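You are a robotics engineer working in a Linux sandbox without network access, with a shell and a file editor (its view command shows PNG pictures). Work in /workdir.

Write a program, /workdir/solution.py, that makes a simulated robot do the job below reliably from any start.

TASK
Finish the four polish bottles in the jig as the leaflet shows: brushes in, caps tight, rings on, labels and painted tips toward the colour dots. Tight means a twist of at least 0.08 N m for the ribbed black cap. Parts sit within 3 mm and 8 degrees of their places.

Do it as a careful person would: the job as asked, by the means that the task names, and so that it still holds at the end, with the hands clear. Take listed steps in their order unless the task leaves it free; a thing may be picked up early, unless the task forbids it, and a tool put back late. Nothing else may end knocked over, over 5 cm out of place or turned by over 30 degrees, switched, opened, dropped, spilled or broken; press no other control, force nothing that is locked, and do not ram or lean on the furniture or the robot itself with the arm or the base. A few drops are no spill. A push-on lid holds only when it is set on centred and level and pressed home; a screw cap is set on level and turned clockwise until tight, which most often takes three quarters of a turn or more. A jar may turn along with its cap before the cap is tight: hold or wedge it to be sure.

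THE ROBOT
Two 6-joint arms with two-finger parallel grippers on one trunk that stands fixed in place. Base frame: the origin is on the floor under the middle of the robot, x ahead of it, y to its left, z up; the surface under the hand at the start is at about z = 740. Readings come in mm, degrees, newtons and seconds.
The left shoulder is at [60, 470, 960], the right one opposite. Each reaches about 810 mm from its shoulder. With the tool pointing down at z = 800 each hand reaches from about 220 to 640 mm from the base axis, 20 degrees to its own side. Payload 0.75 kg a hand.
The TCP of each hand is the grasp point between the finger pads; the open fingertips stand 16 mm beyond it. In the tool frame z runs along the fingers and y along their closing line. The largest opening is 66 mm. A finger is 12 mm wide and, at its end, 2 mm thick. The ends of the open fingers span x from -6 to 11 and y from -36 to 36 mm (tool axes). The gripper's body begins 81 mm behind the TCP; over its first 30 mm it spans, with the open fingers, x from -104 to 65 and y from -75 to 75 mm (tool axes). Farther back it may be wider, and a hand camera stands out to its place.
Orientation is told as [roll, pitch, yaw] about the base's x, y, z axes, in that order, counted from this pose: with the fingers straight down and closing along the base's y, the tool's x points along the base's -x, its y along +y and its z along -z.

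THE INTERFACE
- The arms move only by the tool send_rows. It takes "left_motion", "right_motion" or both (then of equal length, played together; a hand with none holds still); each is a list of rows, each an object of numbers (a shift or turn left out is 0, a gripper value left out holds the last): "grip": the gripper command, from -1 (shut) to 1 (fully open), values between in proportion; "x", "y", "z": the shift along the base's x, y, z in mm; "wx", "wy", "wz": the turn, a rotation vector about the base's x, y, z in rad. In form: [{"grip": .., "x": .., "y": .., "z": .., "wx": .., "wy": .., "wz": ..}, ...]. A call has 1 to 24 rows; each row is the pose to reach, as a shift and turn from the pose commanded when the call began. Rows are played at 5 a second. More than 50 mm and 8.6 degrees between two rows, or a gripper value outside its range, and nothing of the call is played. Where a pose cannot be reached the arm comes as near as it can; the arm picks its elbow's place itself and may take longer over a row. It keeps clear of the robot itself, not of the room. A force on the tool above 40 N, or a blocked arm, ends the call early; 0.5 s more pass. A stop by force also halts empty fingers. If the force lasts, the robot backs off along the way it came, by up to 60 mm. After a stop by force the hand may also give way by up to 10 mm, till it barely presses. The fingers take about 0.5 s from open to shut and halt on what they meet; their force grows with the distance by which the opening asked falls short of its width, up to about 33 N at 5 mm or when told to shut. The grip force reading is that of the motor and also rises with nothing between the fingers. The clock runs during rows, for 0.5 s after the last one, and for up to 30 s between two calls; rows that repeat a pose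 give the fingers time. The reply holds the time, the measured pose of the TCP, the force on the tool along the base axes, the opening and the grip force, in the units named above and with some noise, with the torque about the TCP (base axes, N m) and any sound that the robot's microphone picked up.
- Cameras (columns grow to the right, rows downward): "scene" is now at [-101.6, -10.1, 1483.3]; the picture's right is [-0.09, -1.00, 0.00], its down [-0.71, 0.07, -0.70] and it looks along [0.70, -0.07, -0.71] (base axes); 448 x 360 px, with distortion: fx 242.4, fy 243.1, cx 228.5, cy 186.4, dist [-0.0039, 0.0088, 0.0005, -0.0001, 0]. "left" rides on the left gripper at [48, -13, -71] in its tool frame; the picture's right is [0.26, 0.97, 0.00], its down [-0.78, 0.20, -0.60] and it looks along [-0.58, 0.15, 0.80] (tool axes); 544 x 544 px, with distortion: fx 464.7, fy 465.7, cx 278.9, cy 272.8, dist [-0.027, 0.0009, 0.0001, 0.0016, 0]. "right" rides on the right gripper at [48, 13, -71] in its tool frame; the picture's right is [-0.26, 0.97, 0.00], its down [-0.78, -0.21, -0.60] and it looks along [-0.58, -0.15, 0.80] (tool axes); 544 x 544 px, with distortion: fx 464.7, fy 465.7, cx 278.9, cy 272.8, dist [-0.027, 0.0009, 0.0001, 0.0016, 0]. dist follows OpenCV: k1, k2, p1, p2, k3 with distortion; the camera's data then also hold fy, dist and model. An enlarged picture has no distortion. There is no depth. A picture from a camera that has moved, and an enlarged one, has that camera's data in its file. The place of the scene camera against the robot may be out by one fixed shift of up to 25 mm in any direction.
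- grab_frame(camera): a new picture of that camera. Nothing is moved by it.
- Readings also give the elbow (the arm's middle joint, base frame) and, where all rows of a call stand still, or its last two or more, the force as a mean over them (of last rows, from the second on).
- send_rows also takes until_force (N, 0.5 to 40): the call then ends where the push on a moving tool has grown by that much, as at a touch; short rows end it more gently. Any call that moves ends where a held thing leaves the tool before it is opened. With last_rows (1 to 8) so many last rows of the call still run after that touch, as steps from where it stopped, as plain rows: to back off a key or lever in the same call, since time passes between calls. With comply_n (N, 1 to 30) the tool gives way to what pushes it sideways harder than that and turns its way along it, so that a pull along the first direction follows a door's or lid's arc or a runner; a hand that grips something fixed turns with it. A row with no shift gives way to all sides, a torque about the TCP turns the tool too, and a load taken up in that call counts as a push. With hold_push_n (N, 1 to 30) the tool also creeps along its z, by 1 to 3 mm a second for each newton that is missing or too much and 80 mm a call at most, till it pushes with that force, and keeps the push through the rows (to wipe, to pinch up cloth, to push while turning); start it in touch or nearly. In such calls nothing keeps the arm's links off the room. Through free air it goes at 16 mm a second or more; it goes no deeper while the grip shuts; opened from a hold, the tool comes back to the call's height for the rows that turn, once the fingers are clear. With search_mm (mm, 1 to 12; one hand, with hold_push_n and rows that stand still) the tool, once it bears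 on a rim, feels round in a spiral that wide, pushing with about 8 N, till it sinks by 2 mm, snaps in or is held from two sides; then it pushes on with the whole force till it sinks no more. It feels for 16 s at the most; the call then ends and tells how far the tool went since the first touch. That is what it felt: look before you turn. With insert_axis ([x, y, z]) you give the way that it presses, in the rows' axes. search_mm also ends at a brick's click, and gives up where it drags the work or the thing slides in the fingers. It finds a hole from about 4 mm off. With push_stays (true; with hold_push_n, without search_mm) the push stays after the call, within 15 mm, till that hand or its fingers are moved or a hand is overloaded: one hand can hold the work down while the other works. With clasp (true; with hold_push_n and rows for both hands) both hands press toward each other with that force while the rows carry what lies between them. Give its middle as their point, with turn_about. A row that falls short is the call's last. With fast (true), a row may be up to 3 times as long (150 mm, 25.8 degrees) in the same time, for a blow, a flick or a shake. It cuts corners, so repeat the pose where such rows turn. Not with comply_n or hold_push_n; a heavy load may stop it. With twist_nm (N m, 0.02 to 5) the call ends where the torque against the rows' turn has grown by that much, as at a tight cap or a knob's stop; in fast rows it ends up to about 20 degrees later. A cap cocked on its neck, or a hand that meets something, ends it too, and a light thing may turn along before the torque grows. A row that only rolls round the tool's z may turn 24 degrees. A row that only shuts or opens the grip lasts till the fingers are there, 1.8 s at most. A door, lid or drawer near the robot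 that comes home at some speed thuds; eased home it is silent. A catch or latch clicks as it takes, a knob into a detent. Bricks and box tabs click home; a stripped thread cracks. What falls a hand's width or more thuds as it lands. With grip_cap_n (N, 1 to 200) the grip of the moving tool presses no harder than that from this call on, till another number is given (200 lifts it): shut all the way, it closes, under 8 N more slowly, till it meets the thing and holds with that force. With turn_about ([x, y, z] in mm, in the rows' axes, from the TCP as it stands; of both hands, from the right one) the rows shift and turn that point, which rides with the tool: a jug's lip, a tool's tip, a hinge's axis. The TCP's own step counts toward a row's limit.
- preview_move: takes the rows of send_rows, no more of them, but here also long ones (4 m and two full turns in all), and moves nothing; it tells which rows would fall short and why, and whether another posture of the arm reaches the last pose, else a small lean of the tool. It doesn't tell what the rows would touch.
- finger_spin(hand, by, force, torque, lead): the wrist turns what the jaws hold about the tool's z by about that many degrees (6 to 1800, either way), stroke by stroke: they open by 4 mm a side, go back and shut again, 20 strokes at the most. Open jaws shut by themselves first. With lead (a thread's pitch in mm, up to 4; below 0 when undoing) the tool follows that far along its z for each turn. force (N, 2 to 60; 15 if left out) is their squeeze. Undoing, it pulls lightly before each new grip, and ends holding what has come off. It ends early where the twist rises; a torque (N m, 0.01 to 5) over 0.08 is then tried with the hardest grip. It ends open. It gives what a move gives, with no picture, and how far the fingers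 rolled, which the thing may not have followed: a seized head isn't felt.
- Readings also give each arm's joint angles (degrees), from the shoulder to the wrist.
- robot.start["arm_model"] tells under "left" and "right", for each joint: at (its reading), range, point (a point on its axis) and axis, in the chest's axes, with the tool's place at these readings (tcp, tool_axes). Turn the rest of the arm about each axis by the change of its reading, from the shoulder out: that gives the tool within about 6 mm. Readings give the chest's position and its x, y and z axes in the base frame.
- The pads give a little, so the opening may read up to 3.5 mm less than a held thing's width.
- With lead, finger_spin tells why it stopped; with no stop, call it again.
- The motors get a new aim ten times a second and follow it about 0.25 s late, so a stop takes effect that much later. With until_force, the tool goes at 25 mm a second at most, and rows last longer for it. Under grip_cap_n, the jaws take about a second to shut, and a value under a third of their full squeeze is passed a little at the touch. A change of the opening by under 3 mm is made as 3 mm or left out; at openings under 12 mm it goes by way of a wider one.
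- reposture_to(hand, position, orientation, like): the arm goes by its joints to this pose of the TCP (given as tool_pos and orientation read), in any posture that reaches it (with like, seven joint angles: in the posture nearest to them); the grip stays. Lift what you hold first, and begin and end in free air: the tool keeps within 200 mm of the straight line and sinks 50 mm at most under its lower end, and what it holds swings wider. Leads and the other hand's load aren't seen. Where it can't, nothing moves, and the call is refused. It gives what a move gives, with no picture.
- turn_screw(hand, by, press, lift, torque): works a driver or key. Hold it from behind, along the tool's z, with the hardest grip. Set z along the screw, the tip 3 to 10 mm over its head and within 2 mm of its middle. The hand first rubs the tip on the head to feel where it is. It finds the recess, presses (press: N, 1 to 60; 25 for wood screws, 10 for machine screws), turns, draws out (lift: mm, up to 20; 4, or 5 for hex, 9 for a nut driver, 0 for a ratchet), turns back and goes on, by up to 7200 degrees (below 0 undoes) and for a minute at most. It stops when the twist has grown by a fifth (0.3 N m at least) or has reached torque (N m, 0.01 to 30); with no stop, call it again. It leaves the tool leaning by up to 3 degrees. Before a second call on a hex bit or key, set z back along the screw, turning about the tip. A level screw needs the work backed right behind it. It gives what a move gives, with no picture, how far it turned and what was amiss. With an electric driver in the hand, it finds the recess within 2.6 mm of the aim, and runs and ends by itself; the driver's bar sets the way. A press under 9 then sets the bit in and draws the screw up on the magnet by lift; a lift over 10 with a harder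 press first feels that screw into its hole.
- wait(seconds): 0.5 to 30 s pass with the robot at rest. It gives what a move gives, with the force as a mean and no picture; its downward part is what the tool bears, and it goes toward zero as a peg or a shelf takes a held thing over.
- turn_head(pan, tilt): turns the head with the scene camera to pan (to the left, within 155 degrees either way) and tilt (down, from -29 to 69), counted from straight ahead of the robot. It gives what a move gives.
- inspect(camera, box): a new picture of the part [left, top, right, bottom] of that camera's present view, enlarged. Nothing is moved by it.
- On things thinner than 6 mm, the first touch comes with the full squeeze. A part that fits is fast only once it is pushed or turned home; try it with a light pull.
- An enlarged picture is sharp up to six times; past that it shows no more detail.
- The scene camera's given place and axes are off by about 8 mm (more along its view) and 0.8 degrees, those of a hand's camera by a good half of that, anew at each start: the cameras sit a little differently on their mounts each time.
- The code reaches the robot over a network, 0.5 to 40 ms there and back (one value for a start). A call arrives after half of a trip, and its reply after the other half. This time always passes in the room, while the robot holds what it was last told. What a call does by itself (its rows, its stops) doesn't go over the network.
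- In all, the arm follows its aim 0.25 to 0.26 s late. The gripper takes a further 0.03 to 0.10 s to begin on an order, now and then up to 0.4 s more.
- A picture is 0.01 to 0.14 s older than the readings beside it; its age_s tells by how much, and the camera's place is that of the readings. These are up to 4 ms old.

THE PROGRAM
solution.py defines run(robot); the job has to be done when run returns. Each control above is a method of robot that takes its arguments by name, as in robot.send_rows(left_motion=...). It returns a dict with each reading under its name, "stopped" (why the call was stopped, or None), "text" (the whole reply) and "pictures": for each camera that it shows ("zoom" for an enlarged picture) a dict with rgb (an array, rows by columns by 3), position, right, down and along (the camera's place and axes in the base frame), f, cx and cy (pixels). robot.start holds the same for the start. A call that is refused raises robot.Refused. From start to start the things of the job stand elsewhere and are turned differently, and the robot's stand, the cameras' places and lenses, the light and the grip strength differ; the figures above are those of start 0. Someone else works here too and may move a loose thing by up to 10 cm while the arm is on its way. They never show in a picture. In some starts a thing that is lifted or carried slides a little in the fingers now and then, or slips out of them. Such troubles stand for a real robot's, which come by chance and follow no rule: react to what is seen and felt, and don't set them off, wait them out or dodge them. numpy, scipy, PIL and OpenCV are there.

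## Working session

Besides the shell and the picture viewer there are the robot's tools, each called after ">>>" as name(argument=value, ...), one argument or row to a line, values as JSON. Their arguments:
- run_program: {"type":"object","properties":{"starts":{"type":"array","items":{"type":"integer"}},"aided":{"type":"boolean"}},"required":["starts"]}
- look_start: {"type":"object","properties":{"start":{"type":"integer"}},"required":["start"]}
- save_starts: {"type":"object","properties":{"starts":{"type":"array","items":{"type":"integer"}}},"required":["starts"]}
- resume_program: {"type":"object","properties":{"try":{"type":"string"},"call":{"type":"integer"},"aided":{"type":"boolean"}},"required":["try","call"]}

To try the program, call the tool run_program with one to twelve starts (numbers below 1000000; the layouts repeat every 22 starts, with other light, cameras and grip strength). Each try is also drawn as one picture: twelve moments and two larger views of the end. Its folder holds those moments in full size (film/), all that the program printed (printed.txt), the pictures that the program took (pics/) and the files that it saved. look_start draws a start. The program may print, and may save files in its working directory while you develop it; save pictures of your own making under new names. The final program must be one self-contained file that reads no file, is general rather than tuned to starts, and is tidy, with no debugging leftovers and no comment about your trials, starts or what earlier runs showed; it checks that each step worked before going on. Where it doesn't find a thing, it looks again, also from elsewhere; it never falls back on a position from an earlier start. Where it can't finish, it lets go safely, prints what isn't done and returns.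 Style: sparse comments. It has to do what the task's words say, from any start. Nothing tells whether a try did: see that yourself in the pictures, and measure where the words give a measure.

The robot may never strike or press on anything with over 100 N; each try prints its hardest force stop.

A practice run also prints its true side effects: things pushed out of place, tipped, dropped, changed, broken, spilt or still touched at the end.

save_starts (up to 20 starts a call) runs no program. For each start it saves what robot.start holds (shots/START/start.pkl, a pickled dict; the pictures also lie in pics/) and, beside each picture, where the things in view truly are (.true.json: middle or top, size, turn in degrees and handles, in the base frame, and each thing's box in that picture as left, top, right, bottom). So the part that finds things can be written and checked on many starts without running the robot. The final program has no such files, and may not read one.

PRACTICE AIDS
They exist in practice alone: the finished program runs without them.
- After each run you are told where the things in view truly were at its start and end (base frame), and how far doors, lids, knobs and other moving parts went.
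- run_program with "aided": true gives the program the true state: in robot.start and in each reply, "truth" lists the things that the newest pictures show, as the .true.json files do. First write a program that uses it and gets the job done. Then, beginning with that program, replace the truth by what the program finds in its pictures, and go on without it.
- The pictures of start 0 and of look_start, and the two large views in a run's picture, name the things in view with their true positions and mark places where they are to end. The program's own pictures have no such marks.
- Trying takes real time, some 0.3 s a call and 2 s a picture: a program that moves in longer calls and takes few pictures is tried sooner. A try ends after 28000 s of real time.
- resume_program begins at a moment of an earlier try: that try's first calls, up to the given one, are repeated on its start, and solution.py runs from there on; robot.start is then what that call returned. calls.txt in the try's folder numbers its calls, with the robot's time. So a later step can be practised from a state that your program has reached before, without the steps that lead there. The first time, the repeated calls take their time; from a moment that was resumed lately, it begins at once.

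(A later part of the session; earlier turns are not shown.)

View /workdir/m1.png

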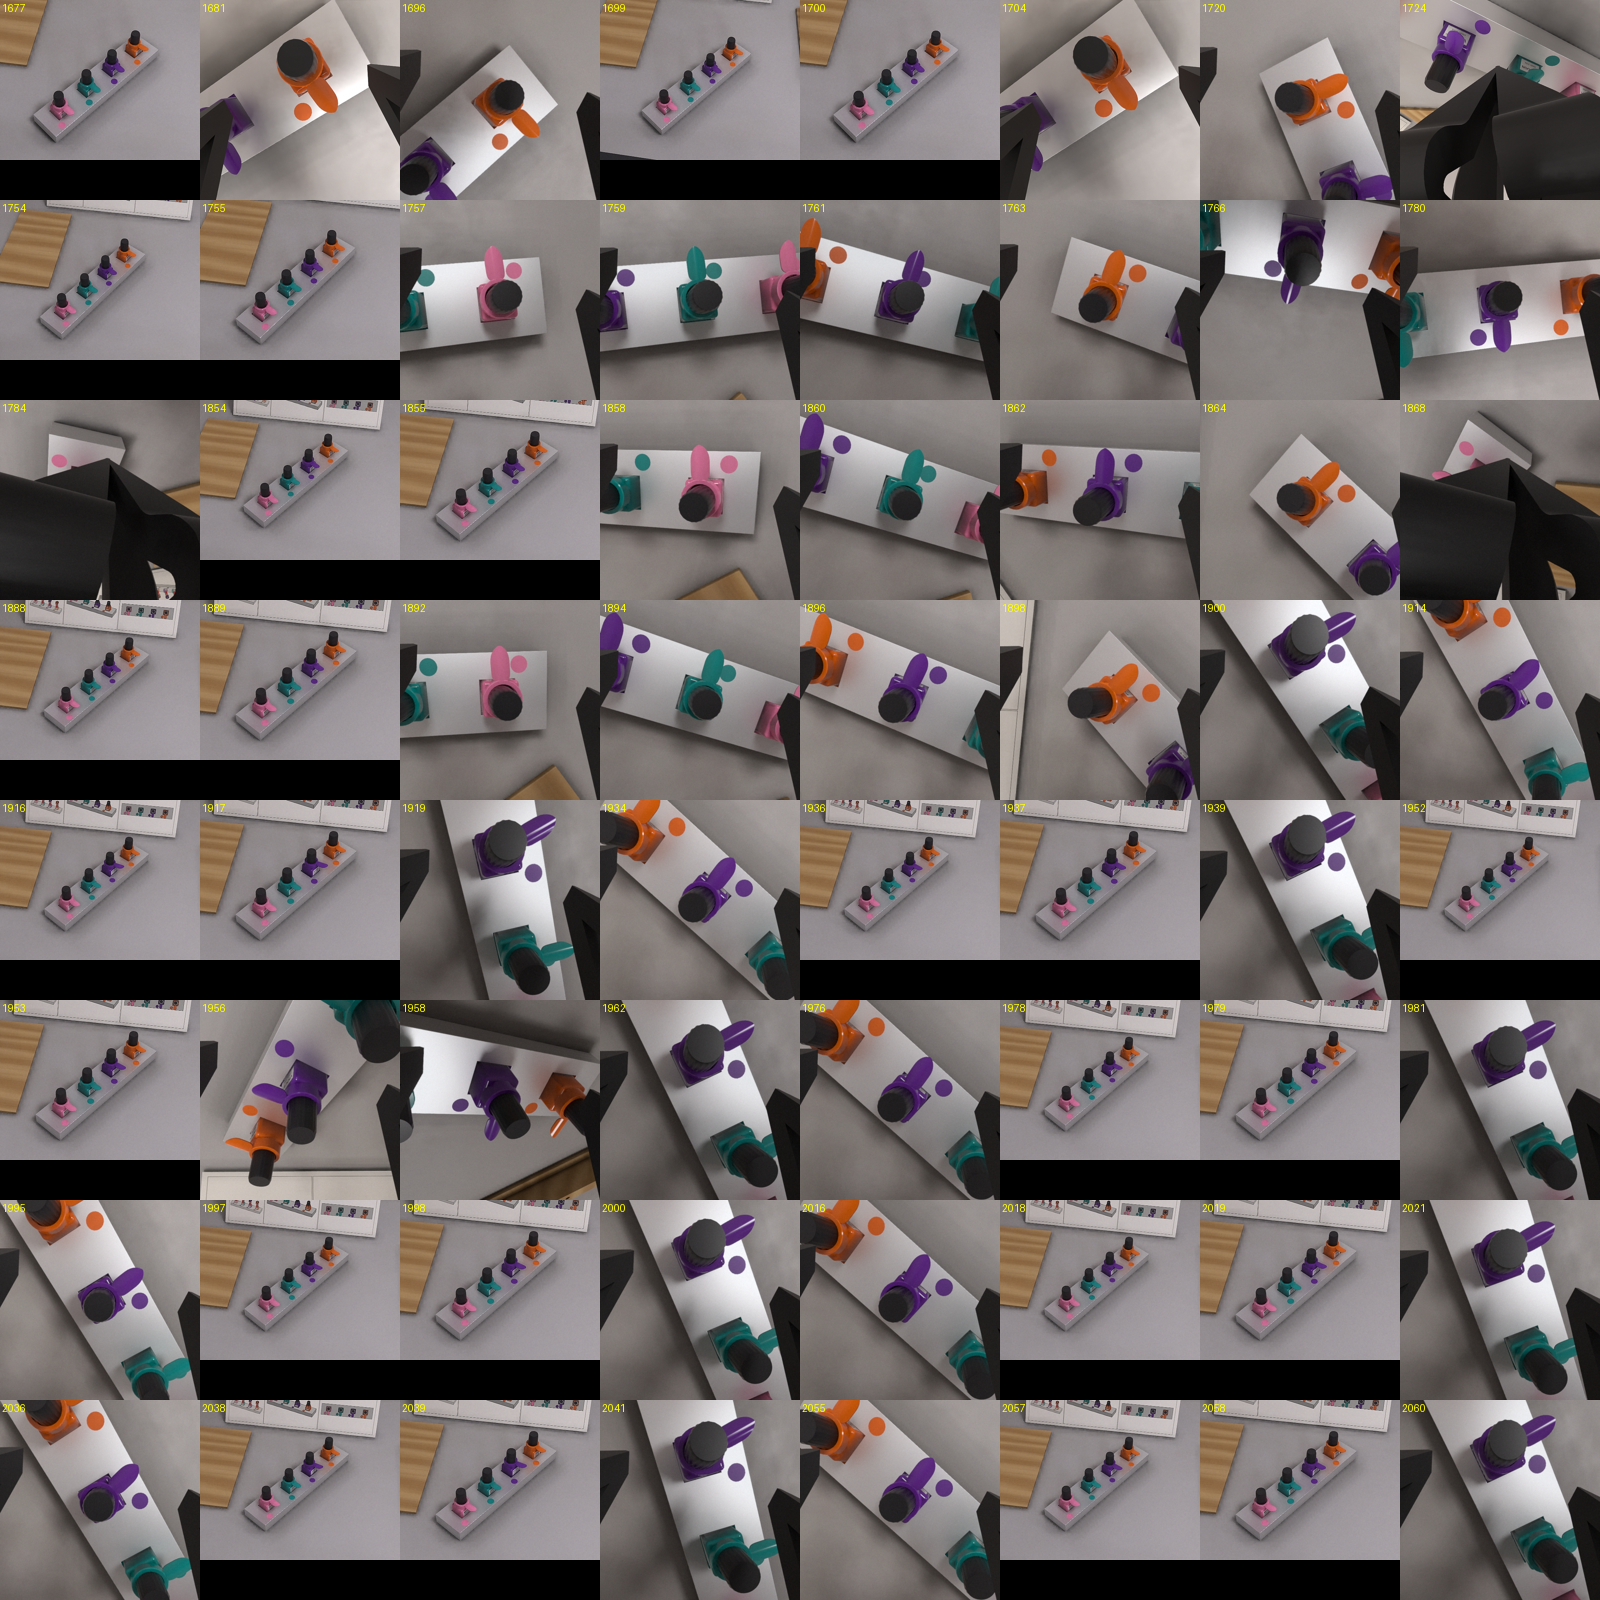

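```bash
cd /workdir && sed -n 2000,2627p solution.py
```

```text
def lift_of(part):
    """How far a part has to rise before it is free."""
    return 52.0 if part.racked or (part.kind == "ring" and part.at[2] > JIG_TOP + 12) else 25.0


def leans(part):
    return part.kind == "cap" and 0.2 < abs(part.T[2, 2]) < 0.95


class Job(Bench):
    home = None

    def prepare(self):
        self.find_jig()
        for arm in self.arms:
            self.calibrate(arm, 3)
        self.survey()
        self.home = state_of(self.jig.T)

    def loose(self):
        return [body for body in self.things(self.jig) if getattr(body, "slot", None) is None]

    def bring_jig(self):
        """Draws the jig to where the arms can work upright over it."""
        pulls = 0
        while remoteness(state_of(self.jig.T)) > (20 if pulls else 30) and pulls < 7:
            slots = [slot for slot in range(4) if all(part.slot != slot for part in self.parts)]
            number, slot, end = plan_pull(self.jig.T, slots, self.loose() + [STAND])
            self.pull(self.arms[number], slot, end)
            pulls += 1
        if pulls:
            for arm in self.arms:
                self.calibrate(arm, 3)

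    def pull(self, arm, slot, end):
        """Hooks the shut fingers into a pocket and draws it to a point."""
        def hook(at, z):
            out = at - arm.shoulder[:2]
            R = aim(heading(out), np.degrees(np.arcsin(np.clip((norm(out) - 570) / 200, 0, 0.6))))
            return pose(np.r_[at, z] - R @ (PAD[0], 0, 12), R)

        self.go(arm, arm.joints(hook(apply(self.jig.T, POCKETS[slot])[:2], JIG_TOP + 55)))
        seen = self.sight_jig(arm.look())
        if not seen:
            self.find_jig(self.jig.at[:2])
            return self.calibrate(arm, 2)
        start, top = apply(seen.T, POCKETS[slot])[:2], apply(seen.T, POCKETS[slot])[2]
        arm.set_opening(0, 2)
        arm.line(hook(start, top + 22), 12)
        arm.settle(hook(start, top + 12), within=2)
        arm.line(hook(start, top - 7), 6)
        if arm.miss(hook(start, top - 7))[2] > -6:
            end = end + unit(end - start) * 11
            for at in np.linspace(start, end, int(norm(end - start) / 30) + 2)[1:]:
                step = arm.miss(hook(at, top - 7))
                step[2] = max(0.7 * step[2], min(arm.push() - 8, 0))
                if norm(step[:2]) > 55 or not arm.nudge(step, rows=4):
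                    break
            arm.nudge(np.r_[unit(start - end) * 8, 0, 0, 0, 0])
        arm.slack, arm.order = np.zeros(6), arm.nominal(arm.q + sag(arm.q))
        arm.follow(arm.sweep(raised(arm, arm.q, 60)))
        arm.set_opening(66, 0)
        self.find_jig(dragged(state_of(self.jig.T)[None], POCKETS[[slot]], end[None], 95)[-1, 0, :2])

    def return_jig(self):
        """Pushes the jig back to where it stood."""
        self.find_jig(self.jig.at[:2])
        self.find_boards()
        failed = []
        for _ in range(12):
            before = self.jig.T
            if astray(state_of(before), self.home) < 40:
                return
            push = plan_push(self.arms, before, self.home, self.fixtures + self.loose(), failed)
            if not push:
                break
            self.attempt(self.push, *push)
            self.find_jig(self.jig.at[:2])
            failed = failed + [push[:2]] if norm(gap(self.jig.T, before)) < 5 else []
            if not failed:
                self.mind_rings()
        if astray(state_of(self.jig.T), self.home) > 85:
            raise Trouble("the jig cannot be pushed to its place")

    def mind_rings(self):
        """The rings creep round on their bottles while the jig slides, so they are checked and turned back."""
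        slots = [slot for slot in range(4) if self.finished("ring", slot)]
        for slot in slots:
            self.attempt(self.confirm, self.placed("ring", slot))
        self.finish("ring", slots)

    def push(self, arm, side, slant, length, touch):
        """Sets the shut fingers down beside the jig and slides it along."""
        def tool(jig, back=0.0, up=0.0):
            return jig @ shifted(touch, Z * up - back * SIDES[side][:3, 0])

        arm.set_opening(0, 1)
        self.go(arm, arm.joints(tool(self.jig.T, BERTH, OVERLOOK)))
        seen = self.sight_jig(arm.look()) or self.sight_jig(self.head.look(self.jig.at, 165))
        if not seen:
            raise Trouble("the jig has moved")
        start = shifted(self.jig.T, Z * (seen.T[2, 3] - JIG_TOP))
        arm.line(tool(start, BERTH, OVERLOOK - 15), hold=0)
        arm.settle(tool(start, BERTH, OVERLOOK - 22), within=2)
        if arm.line(tool(start, BERTH), 7, free=False) and arm.miss(tool(start, BERTH))[2] > -6:
            track = start @ poses_of(pushed(side, slant, length, length // 5 + 2), 0)
            count = arm.shove([tool(start, 4), *tool(track)])
            self.put_jig(track[max(count - 2, 0)])
            arm.line(shifted(arm.tool(), 3 * Z - BERTH * (self.jig.T @ SIDES[side])[:3, 0]), 6)
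        self.lift(arm, OVERLOOK)

    # ---- taking a part

    def spots(self, arm, part):
        """Free places on the table where the arm can change its grasp."""
        places = grid(range(270, 421, 25), np.arange(190, 431, 25) * arm.side, [TABLE + 4])
        places = places[np.abs(norm((places - arm.shoulder)[:, :2]) - 375) < 45]
        free = distances(places, self.obstacles(part), 95, -np.inf)
        free += 40 * (part.grasped > 2) * self.random.random(len(free))
        first = free.argmax()
        second = np.argmax(free - 30 * ramp(norm(places - places[first]), 90, 30))
        return places[[first, second], :2]

    def goals(self, kind, slot, base=None):
        """The poses in which a part counts as placed."""
        if base is None:
            base = self.jig.T @ pose(BOTTLE_SEATS[slot])
        yaws = heading(self.jig.T[:3, 0]) + around(15 if kind in ("brush", "cap") else 360)
        return np.array([flat(*base[:2, 3], base[2, 3] + SEATS[kind], yaw) for yaw in yaws])

    def placed(self, kind, slot):
        return next((part for part in self.parts if (part.kind, part.slot) == (kind, slot)), None)

    def plan(self, part, slot, direct=True):
        goals = self.goals(part.kind, slot)
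        if not part.oriented:
            goals = np.array([quarter(goals[0], k) for k in range(4)])
        for slant in (0, 10, 20):
            moves = [plan_move(arm, part, goals, self.spots(arm, part), self.obstacles(part), lift_of(part), slant,
                               direct and part.oriented)
                     for arm in self.arms if norm(part.at - arm.shoulder) < 800]
            if any(moves):
                return min(filter(None, moves), key=lambda move: move.cost)
        part.located = False
        raise Trouble(f"no way to grasp the {part.kind}")

    def faces_front(self, view, part, T):
        """Whether nothing in a picture speaks against the label being on the -y side."""
        signs = label_signs(view, T, part.colour, self.things(part))
        return signs[0] > signs[1:].max() - 0.5

    def grasp(self, part, move):
        arm = move.arm
        stand_off = part.T @ move.reach @ STAND_OFF
        wide = room(stand_off[None], hand_points(66), self.obstacles())[0] > 12
        if abs(arm.opening - (66 if wide else move.opening)) > 3:
            arm.set_opening(66 if wide else move.opening, 1)
        self.go(arm, arm.joints(stand_off))
        view = arm.look(part.at, part.shape.radius + 25)
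        level = levelled(part.shape, part.T, 2) is not None
        cov = spread(5, 5, 2.5, *[0.7 if level else 4] * 2, 5)
        fit = max((Fit([view] + part.views, part.shape, part.T, cov, self.things(part), reach) for reach in (2.5, 6)),
                  key=lambda fit: fit.score)
        end_on = part.kind == "cap" and abs(unit(view.eye - part.at) @ part.T[:3, 2]) > 0.96
        if not fit.count or fit.scores[0] < (0.35 if end_on or part.kind == "brush" else 0.5):
            part.located = False
            raise Trouble(f"the {part.kind} has moved")
        part.T = fit.T
        if part.kind == "bottle" and part.oriented and not self.faces_front(view, part, fit.T):
            part.located = part.oriented = False
            raise Trouble("the label is on another side")
        tool = part.T @ move.reach
        if abs(arm.opening - move.opening) > 3:
            arm.set_opening(move.opening, 1)
        arm.line(tool @ pose(Z * -32), 12, hold=0)
        arm.settle(tool @ pose(Z * -26), onward=tool[:3, 2], within=1.2, tries=3)
        part.located, part.views = False, []
        if not arm.line(tool, 6, free=False):
            raise Trouble("the hand met something")
        for _ in range(2):
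            miss = arm.miss(tool)
            if abs(miss[2]) > 1.5 or norm(miss[:2]) > 2.5:
                arm.nudge(np.r_[np.clip(miss[:3], -5, 5) * 0.8, 0, 0, 0])
        before = arm.tool()
        arm.set_opening(0, 3)
        if abs(arm.opening - move.width + 1) > 3.5:
            raise Trouble(f"the fingers missed the {part.kind}")
        arm.load, arm.held = part, inv(move.grasp)
        part.grasped += 1
        arm.held[[0, 2], 3] += apply(inv(before), part.at)[[0, 2]] - inv(move.reach)[[0, 2], 3]

    def lift(self, arm, height):
        up = arm.tool(raised(arm, arm.q, height))
        if not arm.line(up, 8):
            raise Trouble(f"the {arm.name} arm was stopped: {arm.stopped}")

    def sight_load(self, arm, view, tool=None):
        """Measures how the part sits in the fingers, in which it may have slid or swung."""
        def fit_from(step, reach):
            fit = Fit([view], part.shape, tool @ moved(arm.held, step, PAD), cov, (), reach)
            fit.worth = fit.score * (fit.count >= 28) - 0.05 * any(step) - abs(step[4]) / 500
            return fit

        part, tool = arm.load, arm.tool() if tool is None else tool
        axes = block_diag(tool[:3, :3], tool[:3, :3])
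        cov = axes @ spread(3, 0.5, 3, 1.5, 6, 1.5) @ axes.T
        steps = [np.r_[0, 0, 0, Y * swing] for swing in range(-77, 78, 7)]
        steps += [np.r_[x, 0, z, 0, 0, 0] for x, z, _ in circle(7, 0, 6)]
        fit = max([fit_from(np.zeros(6), 2)] + [fit_from(step, 4.5) for step in steps], key=lambda fit: fit.worth)
        if fit.worth < (0.6 if part.kind == "brush" else 0.45):
            return None
        arm.held = inv(tool) @ fit.T
        return fit

    def show_load(self, arm):
        """Turns the side of the fingers to the scene camera and measures the load in its picture."""
        at = np.array([380, 150 * arm.side, 930])
        tools, sight = poses_from(at, POSTURES), unit(self.head.place(None)[:3, 3] - at) @ POSTURES
        costs = strain(arm, tools) - 6 * np.abs(sight[:, 1]) + 10 * ramp(sight[:, 2], -0.35, -0.6)
        self.go(arm, arm.joints(tools[costs.argmin()]))
        view = self.head.look(at, 70)
        hand = Fit([view], fingers(arm.opening), arm.tool(), spread(4, 4, 4, 0.7, 0.7, 0.7), (), 8)
        view.screens = [Body(hand.shape, hand.T)]
        return hand.score > 0.5 and self.sight_load(arm, view, hand.T)

    # ---- putting it down

    def lower(self, arm, T, point, beyond=2.0, press=6.0):
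        """Goes down till a little beyond a pose or till it bears on something; tells how far it fell short."""
        for count in range(24):
            miss, push = arm.miss(T, point), arm.push()
            if miss[2] > beyond or push > press or (push > 2 and arm.force[2] > 14):
                break
            step = min(np.clip(-miss[2] / 2, 2.5, 4 + 2 * count), press + 2 - push) + max(-push, 0) / 2
            if not arm.nudge(np.r_[miss[:2] * 0.5 * (push < 3), -step, miss[3:] * 0.3], point, int(step / 3) + 1):
                break
        return -arm.miss(T, point)[2]

    def let_go(self, arm):
        part = arm.load
        part.T, arm.load = arm.tool() @ arm.held, None
        arm.nudge(np.r_[0, 0, max(arm.push(), 0) + 3, 0, 0, 0])
        arm.set_opening(arm.opening + 13, 2)
        self.lift(arm, 45)

    def easiest(self, arm, targets):
        """That one of the poses to which the held part is brought most easily."""
        tools = targets @ inv(arm.held)
        costs = strain(arm, tools) + np.minimum(strain(arm, tools, HOVER), 20)
        if np.isinf(costs.min(initial=np.inf)):
            raise Trouble(f"the {arm.load.kind} cannot be put there with this grasp")
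        costs += 6 * (arm.load.tries > 0) * self.random.random(len(costs))
        best = np.argsort(costs)[:8]
        tight = [crowding(tool, arm.opening - 5, self.obstacles(), Z * 40)[0] for tool in tools[best]]
        return targets[best[np.argmin(costs[best] / 2 + np.minimum(tight, 9))]]

    def set_down(self, arm, target=None):
        part = arm.load
        if target is None:
            spots, R = self.spots(arm, part), (arm.tool() @ arm.held)[:3, :3]
            targets = stages(part, spots)
            if np.isinf(strain(arm, targets @ inv(arm.held)).min()):
                targets = np.array([resting(part, spot, turn(Z * yaw) @ R) for spot in spots for yaw in around(18)])
            target = self.easiest(arm, targets)
        self.go(arm, arm.joints(shifted(target @ inv(arm.held), Z * 25)))
        self.sight_load(arm, arm.look())
        tool = target @ inv(arm.held)
        arm.line(shifted(tool, Z * 7))
        self.lower(arm, tool, arm.held[:3, 3], 3, 4)
        self.let_go(arm)
        R = frame_with_z(target[:3, 2] * (1, 1, 0) + X / 10, Z) if part.kind == "brush" else target[:3, :3]
        part.T = resting(part, part.at[:2], R)
        part.located = part.oriented and part.kind != "brush"

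    def sight_stack(self, view, slot, hiding=()):
        """The pose that a picture gives to the place of a slot's bottle, or None."""
        seen = self.sight_jig(view, hiding)
        if not seen:
            return None
        base = self.placed("bottle", slot)
        if not base:
            return seen.T @ pose(BOTTLE_SEATS[slot])
        others = self.things(base) + list(hiding)
        fit = Fit([view], base.shape, seen.T @ base.seat, spread(1, 1, 0.3, 0.3, 0.3, 2.5), others, 2.5)
        return fit.T if fit.score > 0.5 else seen.T @ base.seat

    def outlook(self, arm, gate, slot):
        """Joint angles near a pose at which the slot and enough of the jig show past the fingers and their load."""
        own = np.vstack([circle(r, z, 8, POCKETS[slot]) for r, z in ((15, 20), (6, 32), (20, 0))])
        marks = apply(self.jig.T, np.vstack([own] + [mark.points for mark in JIG.marks]))
        shifts = np.vstack([Z * 8] + [circle(r, z, 8) for r, z in ((22, 12), (44, 18), (44, 45), (70, 45))])
        tools = poses_from(gate[:3, 3] + shifts, gate[:3, :3])
        q, costs = arm.joints(tools), norm(shifts) / 200 + 0.3 * arm.load.tries * self.random.random(len(tools))
        costs += 5 * ramp(room(tools, self.riders(arm), self.obstacles()), 8, 4) + 10 * ~within_limits(q)
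        for i, tool in enumerate(tools):
            screens = [Body(fingers(arm.opening), tool), Body(arm.load.shape, tool @ arm.held), STAND]
            shown = np.all(np.abs(arm.pixel(apply(arm.tool() @ inv(tool), marks)) / arm.size - 0.5) < 0.5, 1)
< truncated lines 300-309 >
...= arm.miss(T, point)[2]
            arm.nudge(np.r_[step, arm.push() - 5, 0, 0, 0], point, 3)
            if arm.miss(T, point)[2] > before + 2:
                return True
        return False

    def take_aim(self, arm, slot, above):
        """Brings the held part near its place and measures both; tells the tool pose that seats it."""
        part, shown = arm.load, False
        for _ in range(3):
            held, target = arm.held, self.easiest(arm, self.goals(part.kind, slot))
            self.go(arm, self.outlook(arm, shifted(target @ inv(held), above), slot))
            view = arm.look()
            if not (self.sight_load(arm, view) or shown):
                shown = True
                self.show_load(arm)
            elif norm(gap(arm.held, held)[3:]) < 8:
                load = Body(part.shape, arm.tool() @ arm.held)
                base = self.sight_stack(view, slot, [load])
                if base is None:
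                    raise Trouble("the jig has moved")
                goals = self.goals(part.kind, slot, base)
                return goals[np.argmax(goals[:, :3, 0] @ load.T[:3, 0])] @ inv(arm.held)
        raise Trouble(f"the {part.kind} does not stay put in the fingers")

    def leave(self, arm, slot):
        """Lets go of a part that is in its place."""
        arm.load.slot, arm.load.seat = slot, inv(self.jig.T) @ self.goals(arm.load.kind, slot)[0]
        self.let_go(arm)
        self.put_jig(self.jig.T)

    def twirl(self, arm, slot):
        """Turns a ring on its bottle till its tip points the right way."""
        for _ in range(2):
            by = wrap(heading(self.jig.T[:3, 0]) - heading((arm.tool() @ arm.held)[:3, 0]))
            arm.nudge(np.r_[0, 0, 0, Z * by], arm.held[:3, 3], int(abs(by) / 5) + 1)
        self.leave(arm, slot)

    def insert(self, arm, slot):
        """Lowers the held part into its place and lets it go."""
        kind = arm.load.kind
        above = Z * (STROKES[kind] + 4)
        for count in range(3):
            aside = self.random.choice(circle(1.3, 0, 8)) * (count * arm.load.tries > 0)
            tool = shifted(self.take_aim(arm, slot, above), aside)
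            point = apply(arm.held, Z * ENDS[kind])
            arm.line(shifted(tool, above + Z * 10), hold=0)
            arm.settle(shifted(tool, above), point)
            short = self.lower(arm, tool, point)
            for _ in range(3):
                if SNAGS[kind][0] < short < SNAGS[kind][1] and not arm.dropped():
                    self.rock(arm, tool, point)
                    short = self.lower(arm, tool, point)
            if short < SHORTFALLS[kind] or arm.dropped():
                return self.leave(arm, slot)
            arm.line(shifted(tool, above + Z * 10))
        raise Trouble(f"the {kind} does not go in")

    def sight_seated(self, view, part, goal):
        """The fit of a part at its place; a ring may point any way, or hang higher on the cap."""
        def best(tries, worth):
            return max((Fit([view], part.shape, T, cov, self.things(part), reach) for T, reach in tries), key=worth)

        def spun(*heights):
            return [(goal @ flat(0, 0, up, spin), 3) for up, spin in grid(heights, around(12))]

        cov, plain = spread(1, 1, 3, 3, 3, 12 if part.kind == "ring" else 3), [(goal, 2), (goal, 5)]
        if part.kind != "ring":
            return best(plain, lambda fit: fit.score)
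        higher = spun(9, 18, 27) + [(T, 4) for T in perches(goal)]
        seated, hanging = (best(tries, lambda fit: fit.evidence) for tries in (plain + spun(0), higher))
        return hanging if hanging.evidence > seated.evidence + 5 else seated

    def confirm(self, part):
        """Looks whether a part sits in its place and faces the right way; if not, it counts as loose again."""
        arm, views, sightings = self.nearer(part.at), [], []
        front = -self.jig.T[None, :3, 1] if part.kind == "bottle" else None
        slant = 10 if part.kind == "ring" else 42  # from the side, a ring's tip blends in with its bottle
        leeway = 7 if norm((part.at - arm.shoulder)[:2]) > 690 else 4 if part.done else 3
        for _ in range(3):
            views.append(self.watch(arm, part, views, front, slant))
            base = self.sight_stack(views[-1], part.slot)
            if base is None:
                continue
            goal = self.goals(part.kind, part.slot, base)[0]
            fit = self.sight_seated(views[-1], part, goal)
            sightings.append((fit, views[-1]))
            if fit.score < 0.55 or (part.kind != "brush" and (fit.count < 18 or fit.cov[5, 5] > 2)):
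                continue
            off = gap(fit.T, goal)
            if part.kind == "ring" and abs(off[5]) > leeway:
                part.done = False
                break
            facing = part.kind != "bottle" or (abs(off[5]) < 4 and self.faces_front(views[-1], part, fit.T))
            if facing and norm(off[:3]) < 2.3 and norm(off[3:5]) < 6:
                part.done = True
                return
        if part.done:
            return
        if not sightings:
            raise Trouble("the jig has moved")
        fit, view = max(sightings, key=lambda sighting: sighting[0].evidence)
        if fit.score < 0.55 or part.kind == "brush":
            self.doubt(part)
        level = levelled(part.shape, fit.T, 5)
        part.slot, part.T, part.views = None, fit.T if level is None else level, [view]
        part.located = part.oriented = part.kind == "ring"
        raise Trouble(f"the {part.kind} does not sit right")

    def doubt(self, part):
        """Looks elsewhere for a part that does not show in its place. If it is not found, it gets another check."""
        self.parts.remove(part)
        self.lost, part.tries, known = part.at[:2], part.tries + 1, list(self.parts)
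        self.survey(part.kind)
        for other in [other for other in self.parts if other not in known and not other.racked]:
            self.attempt(self.locate, other)
        (self.parts if self.missing(part.kind) and part.tries < 3 else self.doubted).append(part)
        raise Trouble(f"the {part.kind} does not show in its place")

    # ---- screwing the caps down

    def sight_cap(self, view, cap):
        """The place of a cap's bottle in a picture and the pose of the cap, which may be cocked."""
        base = self.sight_stack(view, cap.slot)
        if base is None:
            raise Trouble("the jig has moved")
        at = base[:3, 3]
        guesses = [pose(at + Z * height) for height in (31, 38)]
        guesses += [moved(pose(at + Z * (39 + lean / 4)), np.r_[0, 0, 0, axis], at + Z * (21 + lean / 4))
                    for lean in (11, 21, 31) for axis in circle(lean, 0, 3 + lean // 2)]
        fits = [Fit([view], CAP, T, spread(1, 1, 3, 4, 4, 1), self.things(cap), 3) for T in guesses]
        fit = max(fits, key=lambda fit: fit.score - angle(fit.T[:3, 2], Z) / 250)
        if fit.score < 0.45:
            self.doubt(cap)
        return at, fit.T

    def grip_cap(self, arm, at, roll):
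        """Rolls the open fingers back and shuts them on the cap."""
        arm.set_opening(36, 2)
        arm.roll(roll - arm.q[5])
        arm.nudge(np.r_[(at - apply(arm.tool(), Z * 8)) * 0.7, 0, 0, 0])
        arm.set_opening(0, 3)
        if abs(arm.opening - 19) > 3:
            raise Trouble("the fingers missed the cap")

    def stroke(self, arm, idle):
        """Turns the cap till the wrist's range ends or the twist rises; tells the second highest rise."""
        rises = []
        while arm.q[5] < (160 if rises else 140) and len(rises) < 7:
            if not arm.roll(6 if rises else 16, sink=0 if rises else 0.15):
                raise Trouble(f"the {arm.name} arm was stopped: {arm.stopped}")
            rise = arm.twist - np.median(idle)
            if rises or rise > 1.3 * TIGHT:
                rises.append(rise)
            else:
                idle.append(arm.twist)
        return sorted(rises + [0.0, 0.0])[-2]

    def screw(self, arm, at):
        """Straightens the cap with two pinches and turns it till the fingers slide on it; tells the twist."""
        idle, twists = [], [0.0]
        for _ in range(5):
            arm.roll(6)
            idle.append(arm.twist)
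        for roll in (20, -70):
            self.grip_cap(arm, at, roll)
        for _ in range(7):
            self.grip_cap(arm, at, -158)
            twists.append(self.stroke(arm, idle))
            if max(twists) > 2 * TIGHT or np.sum(np.array(twists) > TIGHT) == 3:
                break
        arm.set_opening(36, 2)
        return max(twists)

    def tighten(self, cap):
        arm = self.nearer(cap.at)
        axes = aim(heading(cap.at - arm.shoulder), 0, 30 * cap.tries)
        arm.set_opening(66, 1)
        self.go(arm, arm.joints(pose(cap.at + Z * 58, axes)))
        base, seen = self.sight_cap(arm.look(), cap)
        at, cocked = base + Z * 41, angle(seen[:3, 2], Z) > 12
        if cocked:
            axes = turn(Z * wrap(heading(seen[:3, 2]) - heading(axes[:, 1]), 180)) @ axes
            arm.line(pose(at + Z * 50, axes))
        arm.settle(pose(at + Z * 38, axes), Z * 8, within=1.0)
        if not arm.line(pose(at + Z * 8, axes), 6, free=False):
            raise Trouble("the hand met something")
        if cocked:
            arm.set_opening(22, 3)
        twist = self.screw(arm, at)
        self.lift(arm, 50)
        base, seen = self.sight_cap(self.watch(arm, cap), cap)
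        if twist < 1.5 * TIGHT or seen[2, 3] - base[2] > 34:
            raise Trouble("the cap is not tight")
        cap.done, cap.seat = True, shifted(cap.seat, -Z * THREAD)
        self.put_jig(self.jig.T)

    # ---- the whole job

    def fetch(self, kind, slot):
        """A loose part for a slot; if none is known, it is looked for."""
        tone = shape_of(kind, slot).tone
        for look in (None, self.survey, self.search, self.reconsider):
            if look:
                look(kind)
            loose = [part for part in self.parts if (part.kind, part.colour, part.slot) == (kind, tone, None)]
            if loose:
                return min(loose, key=lambda part: (part.tries, norm(part.at - self.nearer(part.at).shoulder)))
        self.parts += [part for part in self.doubted if (part.kind, part.slot) == (kind, slot)][-1:]
        raise Trouble(f"no {kind} is in sight")

    def advance(self, kind, slot):
        """Does the next thing that brings a part to its place."""
        part = self.placed(kind, slot)
        if part:
            return self.tighten(part) if kind == "cap" else self.confirm(part)
        arm = next((arm for arm in self.arms if arm.load), None)
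        if arm:
            arm.load.tries += 1
            if arm.load.oriented and arm.load.tries % 3:
                return self.insert(arm, slot)
            arm.load.oriented = False
            return self.set_down(arm)
        part = self.fetch(kind, slot)
        part.tries += 1
        if not part.located:
            self.locate(part)
        move = self.plan(part, slot)
        seated = kind == "ring" and move.final and norm(part.at - move.target[:3, 3]) < 8
        if seated:
            move.reach, move.grasp = shifted(move.reach, Z * 2.5), shifted(move.grasp, Z * 2.5)
        self.grasp(part, move)
        part.tries = 0
        if seated:
            return self.twirl(move.arm, slot)
        self.lift(move.arm, lift_of(part))
        return self.insert(move.arm, slot) if move.final else self.set_down(move.arm, move.target)

    def secure(self, cap):
        """Moves a cap that leans on the rack to the bare table, before a jog can make it roll away."""
        self.locate(cap)
        if leans(cap):
            move = self.plan(cap, 0, direct=False)
            self.grasp(cap, move)
            self.lift(move.arm, lift_of(cap))
            self.set_down(move.arm, move.target)

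    def recover(self):
        """Gets the hands free and up, and finds the jig and what has slipped out."""
        fallen = []
        for arm in self.arms:
            if arm.dropped():
                self.lost = (arm.tool() @ arm.held)[:2, 3]
                fallen.append(arm.load.kind)
                self.parts.remove(arm.load)
                arm.load = None
            if not arm.load and 3 < arm.opening < 56 and arm.grip < -0.9:
                arm.set_opening(arm.opening + 10)
            if arm.tool()[2, 3] < TABLE + 110:
                arm.line(arm.tool(raised(arm, arm.q, 55)))
        before = self.jig.T
        self.find_jig(self.jig.at[:2])
        for kind in fallen:
            self.survey(kind)
        if norm(gap(self.jig.T, before)) > 15 and not any(arm.load for arm in self.arms):
            self.bring_jig()

    def attempt(self, action, *arguments):
        try:
            action(*arguments)
            return True
        except (Trouble, ValueError) as trouble:
            self.trouble = trouble
            return False

    def finished(self, kind, slot):
        return getattr(self.placed(kind, slot), "done", False)

    def finish(self, kind, slots):
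        """Does one step of the leaflet for these slots."""
        tries, slot = dict.fromkeys(slots, 0), None
        while pending := [slot for slot in slots if not self.finished(kind, slot) and tries[slot] < 24]:
            if slot not in pending or not (self.placed(kind, slot) or any(arm.load for arm in self.arms)):
                slot = min(pending, key=lambda slot: tries[slot] // 3)
            tries[slot] += 1
            if not self.attempt(self.advance, kind, slot):
                tries[slot] += 1
                any(self.attempt(self.recover) for _ in range(3))
        self.empty_hands()

    def work(self):
        for action in (self.prepare, self.bring_jig):
            if not any(self.attempt(action) for _ in range(4)):
                return
        for cap in list(filter(leans, self.parts)):
            if not self.attempt(self.secure, cap):
                self.attempt(self.recover)
                self.empty_hands()
        slots = list(range(4))
        for kind in STEPS:
            self.finish(kind, slots)
            slots = [slot for slot in slots if self.finished(kind, slot)]

    def empty_hands(self):
        for arm in self.arms:
            for _ in range(3):
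                if arm.load and not self.attempt(self.set_down, arm):
                    self.attempt(self.recover)


def run(robot):
    job = Job(robot)
    job.work()
    job.empty_hands()
    returned = job.home is None or any(job.attempt(job.return_jig) for _ in range(3))
    for arm in job.arms:
        job.attempt(job.park, arm)
    undone = [f"{kind} of the {colour} place" for kind in STEPS for slot, colour in enumerate(COLOURS)
              if not job.finished(kind, slot)] + ["putting the jig back"] * (not returned)
    print(f"Not done ({job.trouble}): {', '.join(undone)}." if undone else "All four bottles are finished.")
```

```bash
cd /workdir && ls src; wc -l src/*; cat build.py; cat dev/back.py dev/resume.txt | head -80; grep -n "def \|^class " solution.py | awk -F: '$1>1000 && $1<2000'
```

```text
00_base.py
10_shapes.py
20_vision.py
25_find.py
30_arm.py
40_space.py
45_grasps.py
47_push.py
50_bench.py
60_job.py
   175 src/00_base.py
   187 src/10_shapes.py
   240 src/20_vision.py
   274 src/25_find.py
   319 src/30_arm.py
    92 src/40_space.py
   257 src/45_grasps.py
    89 src/47_push.py
   355 src/50_bench.py
   639 src/60_job.py
  2627 total
import sys,glob,os
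src=''.join(open(f).read() for f in sorted(glob.glob('/workdir/src/[0-9]*.py')))
if sys.argv[1:]: src=src.replace('        self.poses = [moved(self.T, slip) for slip in slips]\n','        self.poses = [moved(self.T, slip) for slip in slips]\n        self.points, self.source, self.good = points, source, good\n')
for extra in sys.argv[1:]: src+='\n\n'+open('/workdir/dev/'+extra+'.py').read()
open('/workdir/solution.py','w').write(src)
compile(src,'solution.py','exec');print(len(src.splitlines()),'lines')
def jig_truth():
    t = truth('capping')
    return t[0] if t else None
_push = Job.push
def push(self, arm, side, slant, length, touch):
    shifts = pushed(side, slant, length)
    T0 = self.jig.T
    tools, costs = touches(side); way = [i for i, x in enumerate(tools) if np.allclose(x, touch)][0]
    say('PUSH', arm.name, side, 'shift', shifts[-1] * (1, 1, 57.3), 'cost %.1f' % costs[way], 'tilt %.0f' % angle(touch[:3, 2], -Z), 'from', brief(T0), 'astray %.0f' % astray(state_of(T0), self.home), 'home', self.home * (1, 1, 57.3))
    LOG['pushing'] = True
    try: _push(self, arm, side, slant, length, touch)
    finally: LOG['pushing'] = False
    say('  expect', brief(self.jig.T))
Job.push = push
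_line = Arm.line
def line(self, T, *a, **k):
    r = _line(self, T, *a, **k)
    if LOG.get('pushing'): say('    line miss', np.round(self.miss(T), 1), 'tip', apply(self.tool(), PAD).round(1), 'z %.1f' % apply(self.tool(), finger_points(0))[:, 2].min(), 'F', self.force)
    return r
Arm.line = line
_sj = Bench.sight_jig
def sj(self, view, *a, **k):
    T0 = self.jig.T; r = _sj(self, view, *a, **k)
    if LOG.get('pushing'): say('   hover sight', view.camera.name, r and f'{r.score:.2f} n{r.count} change {np.round(gap(r.T, T0, apply(view.camera.tool() if view.camera.name != "scene" else T0, PAD)), 1)} sd {np.sqrt(np.diag(r.cov)).round(1)}')
    return r
Bench.sight_jig = sj
_rj = Job.return_jig
def rj(self):
    if not LOG.get('rj'):
        LOG['rj'] = True; self.overlook(self.jig.at, 190); say('BEFORE', jig_truth(), [(t[1], t[2]) for t in truth('swatch')], [t[1] for t in truth('square')])
    _rj(self); self.overlook(self.jig.at, 190)
    say('AFTER', jig_truth(), [(t[1], t[2]) for t in truth('swatch')], [t[1] for t in truth('square')], 'astray %.0f' % astray(state_of(self.jig.T), self.home))
rj.__name__ = 'return_jig'
Job.return_jig = rj
_nudge2 = Arm.nudge
def nudge2(self, step, *a, **k):
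    T0 = self.tool(); r = _nudge2(self, step, *a, **k); v = sys._getframe(1).f_locals
    if LOG.get('pushing'): say('    shove', v['count'], 'went %.1f' % norm(gap(self.tool(), T0)[:2]), 'miss', np.round(self.miss(v['T'])[:3], 1), 'force', v['force'].round(1), 'F', self.force)
    return r
Arm.nudge = nudge2
061_start2112 1312 2022
061_start2115 1315 1973
061_start2117 1359 2096
061_start2120 1377 2111
061_start2122 1313 2008
061_start2125 1413 2187
061_start2128 1275 1914
061_start2130 1342 2106
1007:    def mount(self):
1010:    def place(self, q):
1013:    def jacobian(self, q, about):
1018:    def screens(self):
1021:    def dropped(self):
1024:    def play(self, orders, grips=None, **options):
1049:    def anchor(self):
1054:    def follow(self, path, free=True, hold=1, **options):
1069:    def line(self, T, pace=8.0, **options):
1080:    def miss(self, T, point=PAD):
1083:    def push(self):
1087:    def nudge(self, step, point=PAD, rows=1):
1091:    def shove(self, poses):
1109:    def roll(self, by, pace=8.0, sink=0.0, **options):
1115:    def settle(self, T, point=PAD, onward=-Z, within=0.6, tries=5):
1132:    def sweep(self, *corners, pace=40.0):
1142:    def set_opening(self, opening, hold=3, **options):
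1146:class Calibration:
1149:    def __init__(self, cameras):
1152:    def mark(self, body):
1157:    def add(self, view, fit, body=None):
1169:    def solve(self):
1200:def fixture(*spans):
1208:def distances(points, bodies, far=30.0, floor=TABLE):
1223:def carried(poses, points):
1227:def room(poses, points, bodies, far=30.0):
1233:def poses_from(places, axes):
1239:def raised(arm, q, height, bend=0.0):
1250:def route(arm, goal, points, groups, margin=22.0):
1252:    def rooms(poses):
1279:def viewpoints(arm, at, distance):
1297:def pinches(shape, closings, width, holds):
1312:def grasps(kind):
1314:    def level(*azimuths):
1341:def hand_points(opening):
1345:def hull(points):
1349:def hemmed(tools, costs, bodies, points=HAND_BODY[::3]):
1357:def strain(arm, tools, rise=25.0):
1369:def blindness(arm, tools):
1375:def crowding(tool, width, bodies, back):
1391:def resting(part, spot, R):
1396:def stages(part, spots):
1407:class Move:
1410:    def __init__(self, arm, reach, grasp, width, opening, target, final, cost):
1415:def plan_move(arm, part, goals, spots, bodies, rise, slant=0.0, direct=True):
1459:def plane(states, points):
1466:def state_of(T):
1470:def remoteness(states):
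1478:def dragged(states, pins, ends, spin_radius, steps=10):
1491:def clearance_from(bodies):
1499:    def clearance(states):
1506:def cheapest(states, costs, count=30):
1513:def plan_pull(T, slots, bodies):
1559:def poses_of(states, z=JIG_TOP):
1563:def slid(states, shifts):
1568:def astray(states, home):
1573:def pushed(side, slant, length, count=9, spin_radius=95):
1583:def touches(side):
1599:def handling(arms, states, side, bodies, every=1):
1607:def plan_push(arms, T, home, bodies, failed):
1638:class Part(Body):
1641:    def __init__(self, shape, T):
1648:    def racked(self):
1655:def shape_of(kind, slot):
1659:class Bench:
1662:    def __init__(self, robot):
1672:    def supports(self):
1675:    def things(self, *but):
1679:    def obstacles(self, *but):
1682:    def nearer(self, at):
1687:    def riders(self, arm):
1692:    def travel(self, arm, q, hold):
1699:    def go(self, arm, q, hold=2):
1703:    def park(self, arm, unless_beyond=np.inf):
1708:    def overlook(self, at, span):
1714:    def watch(self, arm, body, earlier=(), wanted=None, slant=42, distances=(170, 220, 280)):
1736:    def scan(self, at):
1741:    def find_jig(self, near=None):
1761:    def put_jig(self, T):
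1767:    def sight_jig(self, view, hiding=(), learn=False):
1783:    def sight_fingers(self, arm):
1785:        def worth(fit):
1800:    def calibrate(self, arm, count):
1825:    def find_board(self, shape, side):
1844:    def find_boards(self):
1858:    def sight_boards(self, view):
1871:    def seek(self, view, shape, most):
1897:    def missing(self, kind=None):
1905:    def survey(self, kind=None):
1921:    def search(self, kind):
1932:    def reconsider(self, kind):
1937:    def locate(self, part):
1973:    def orient(self, part, views, poses):
```

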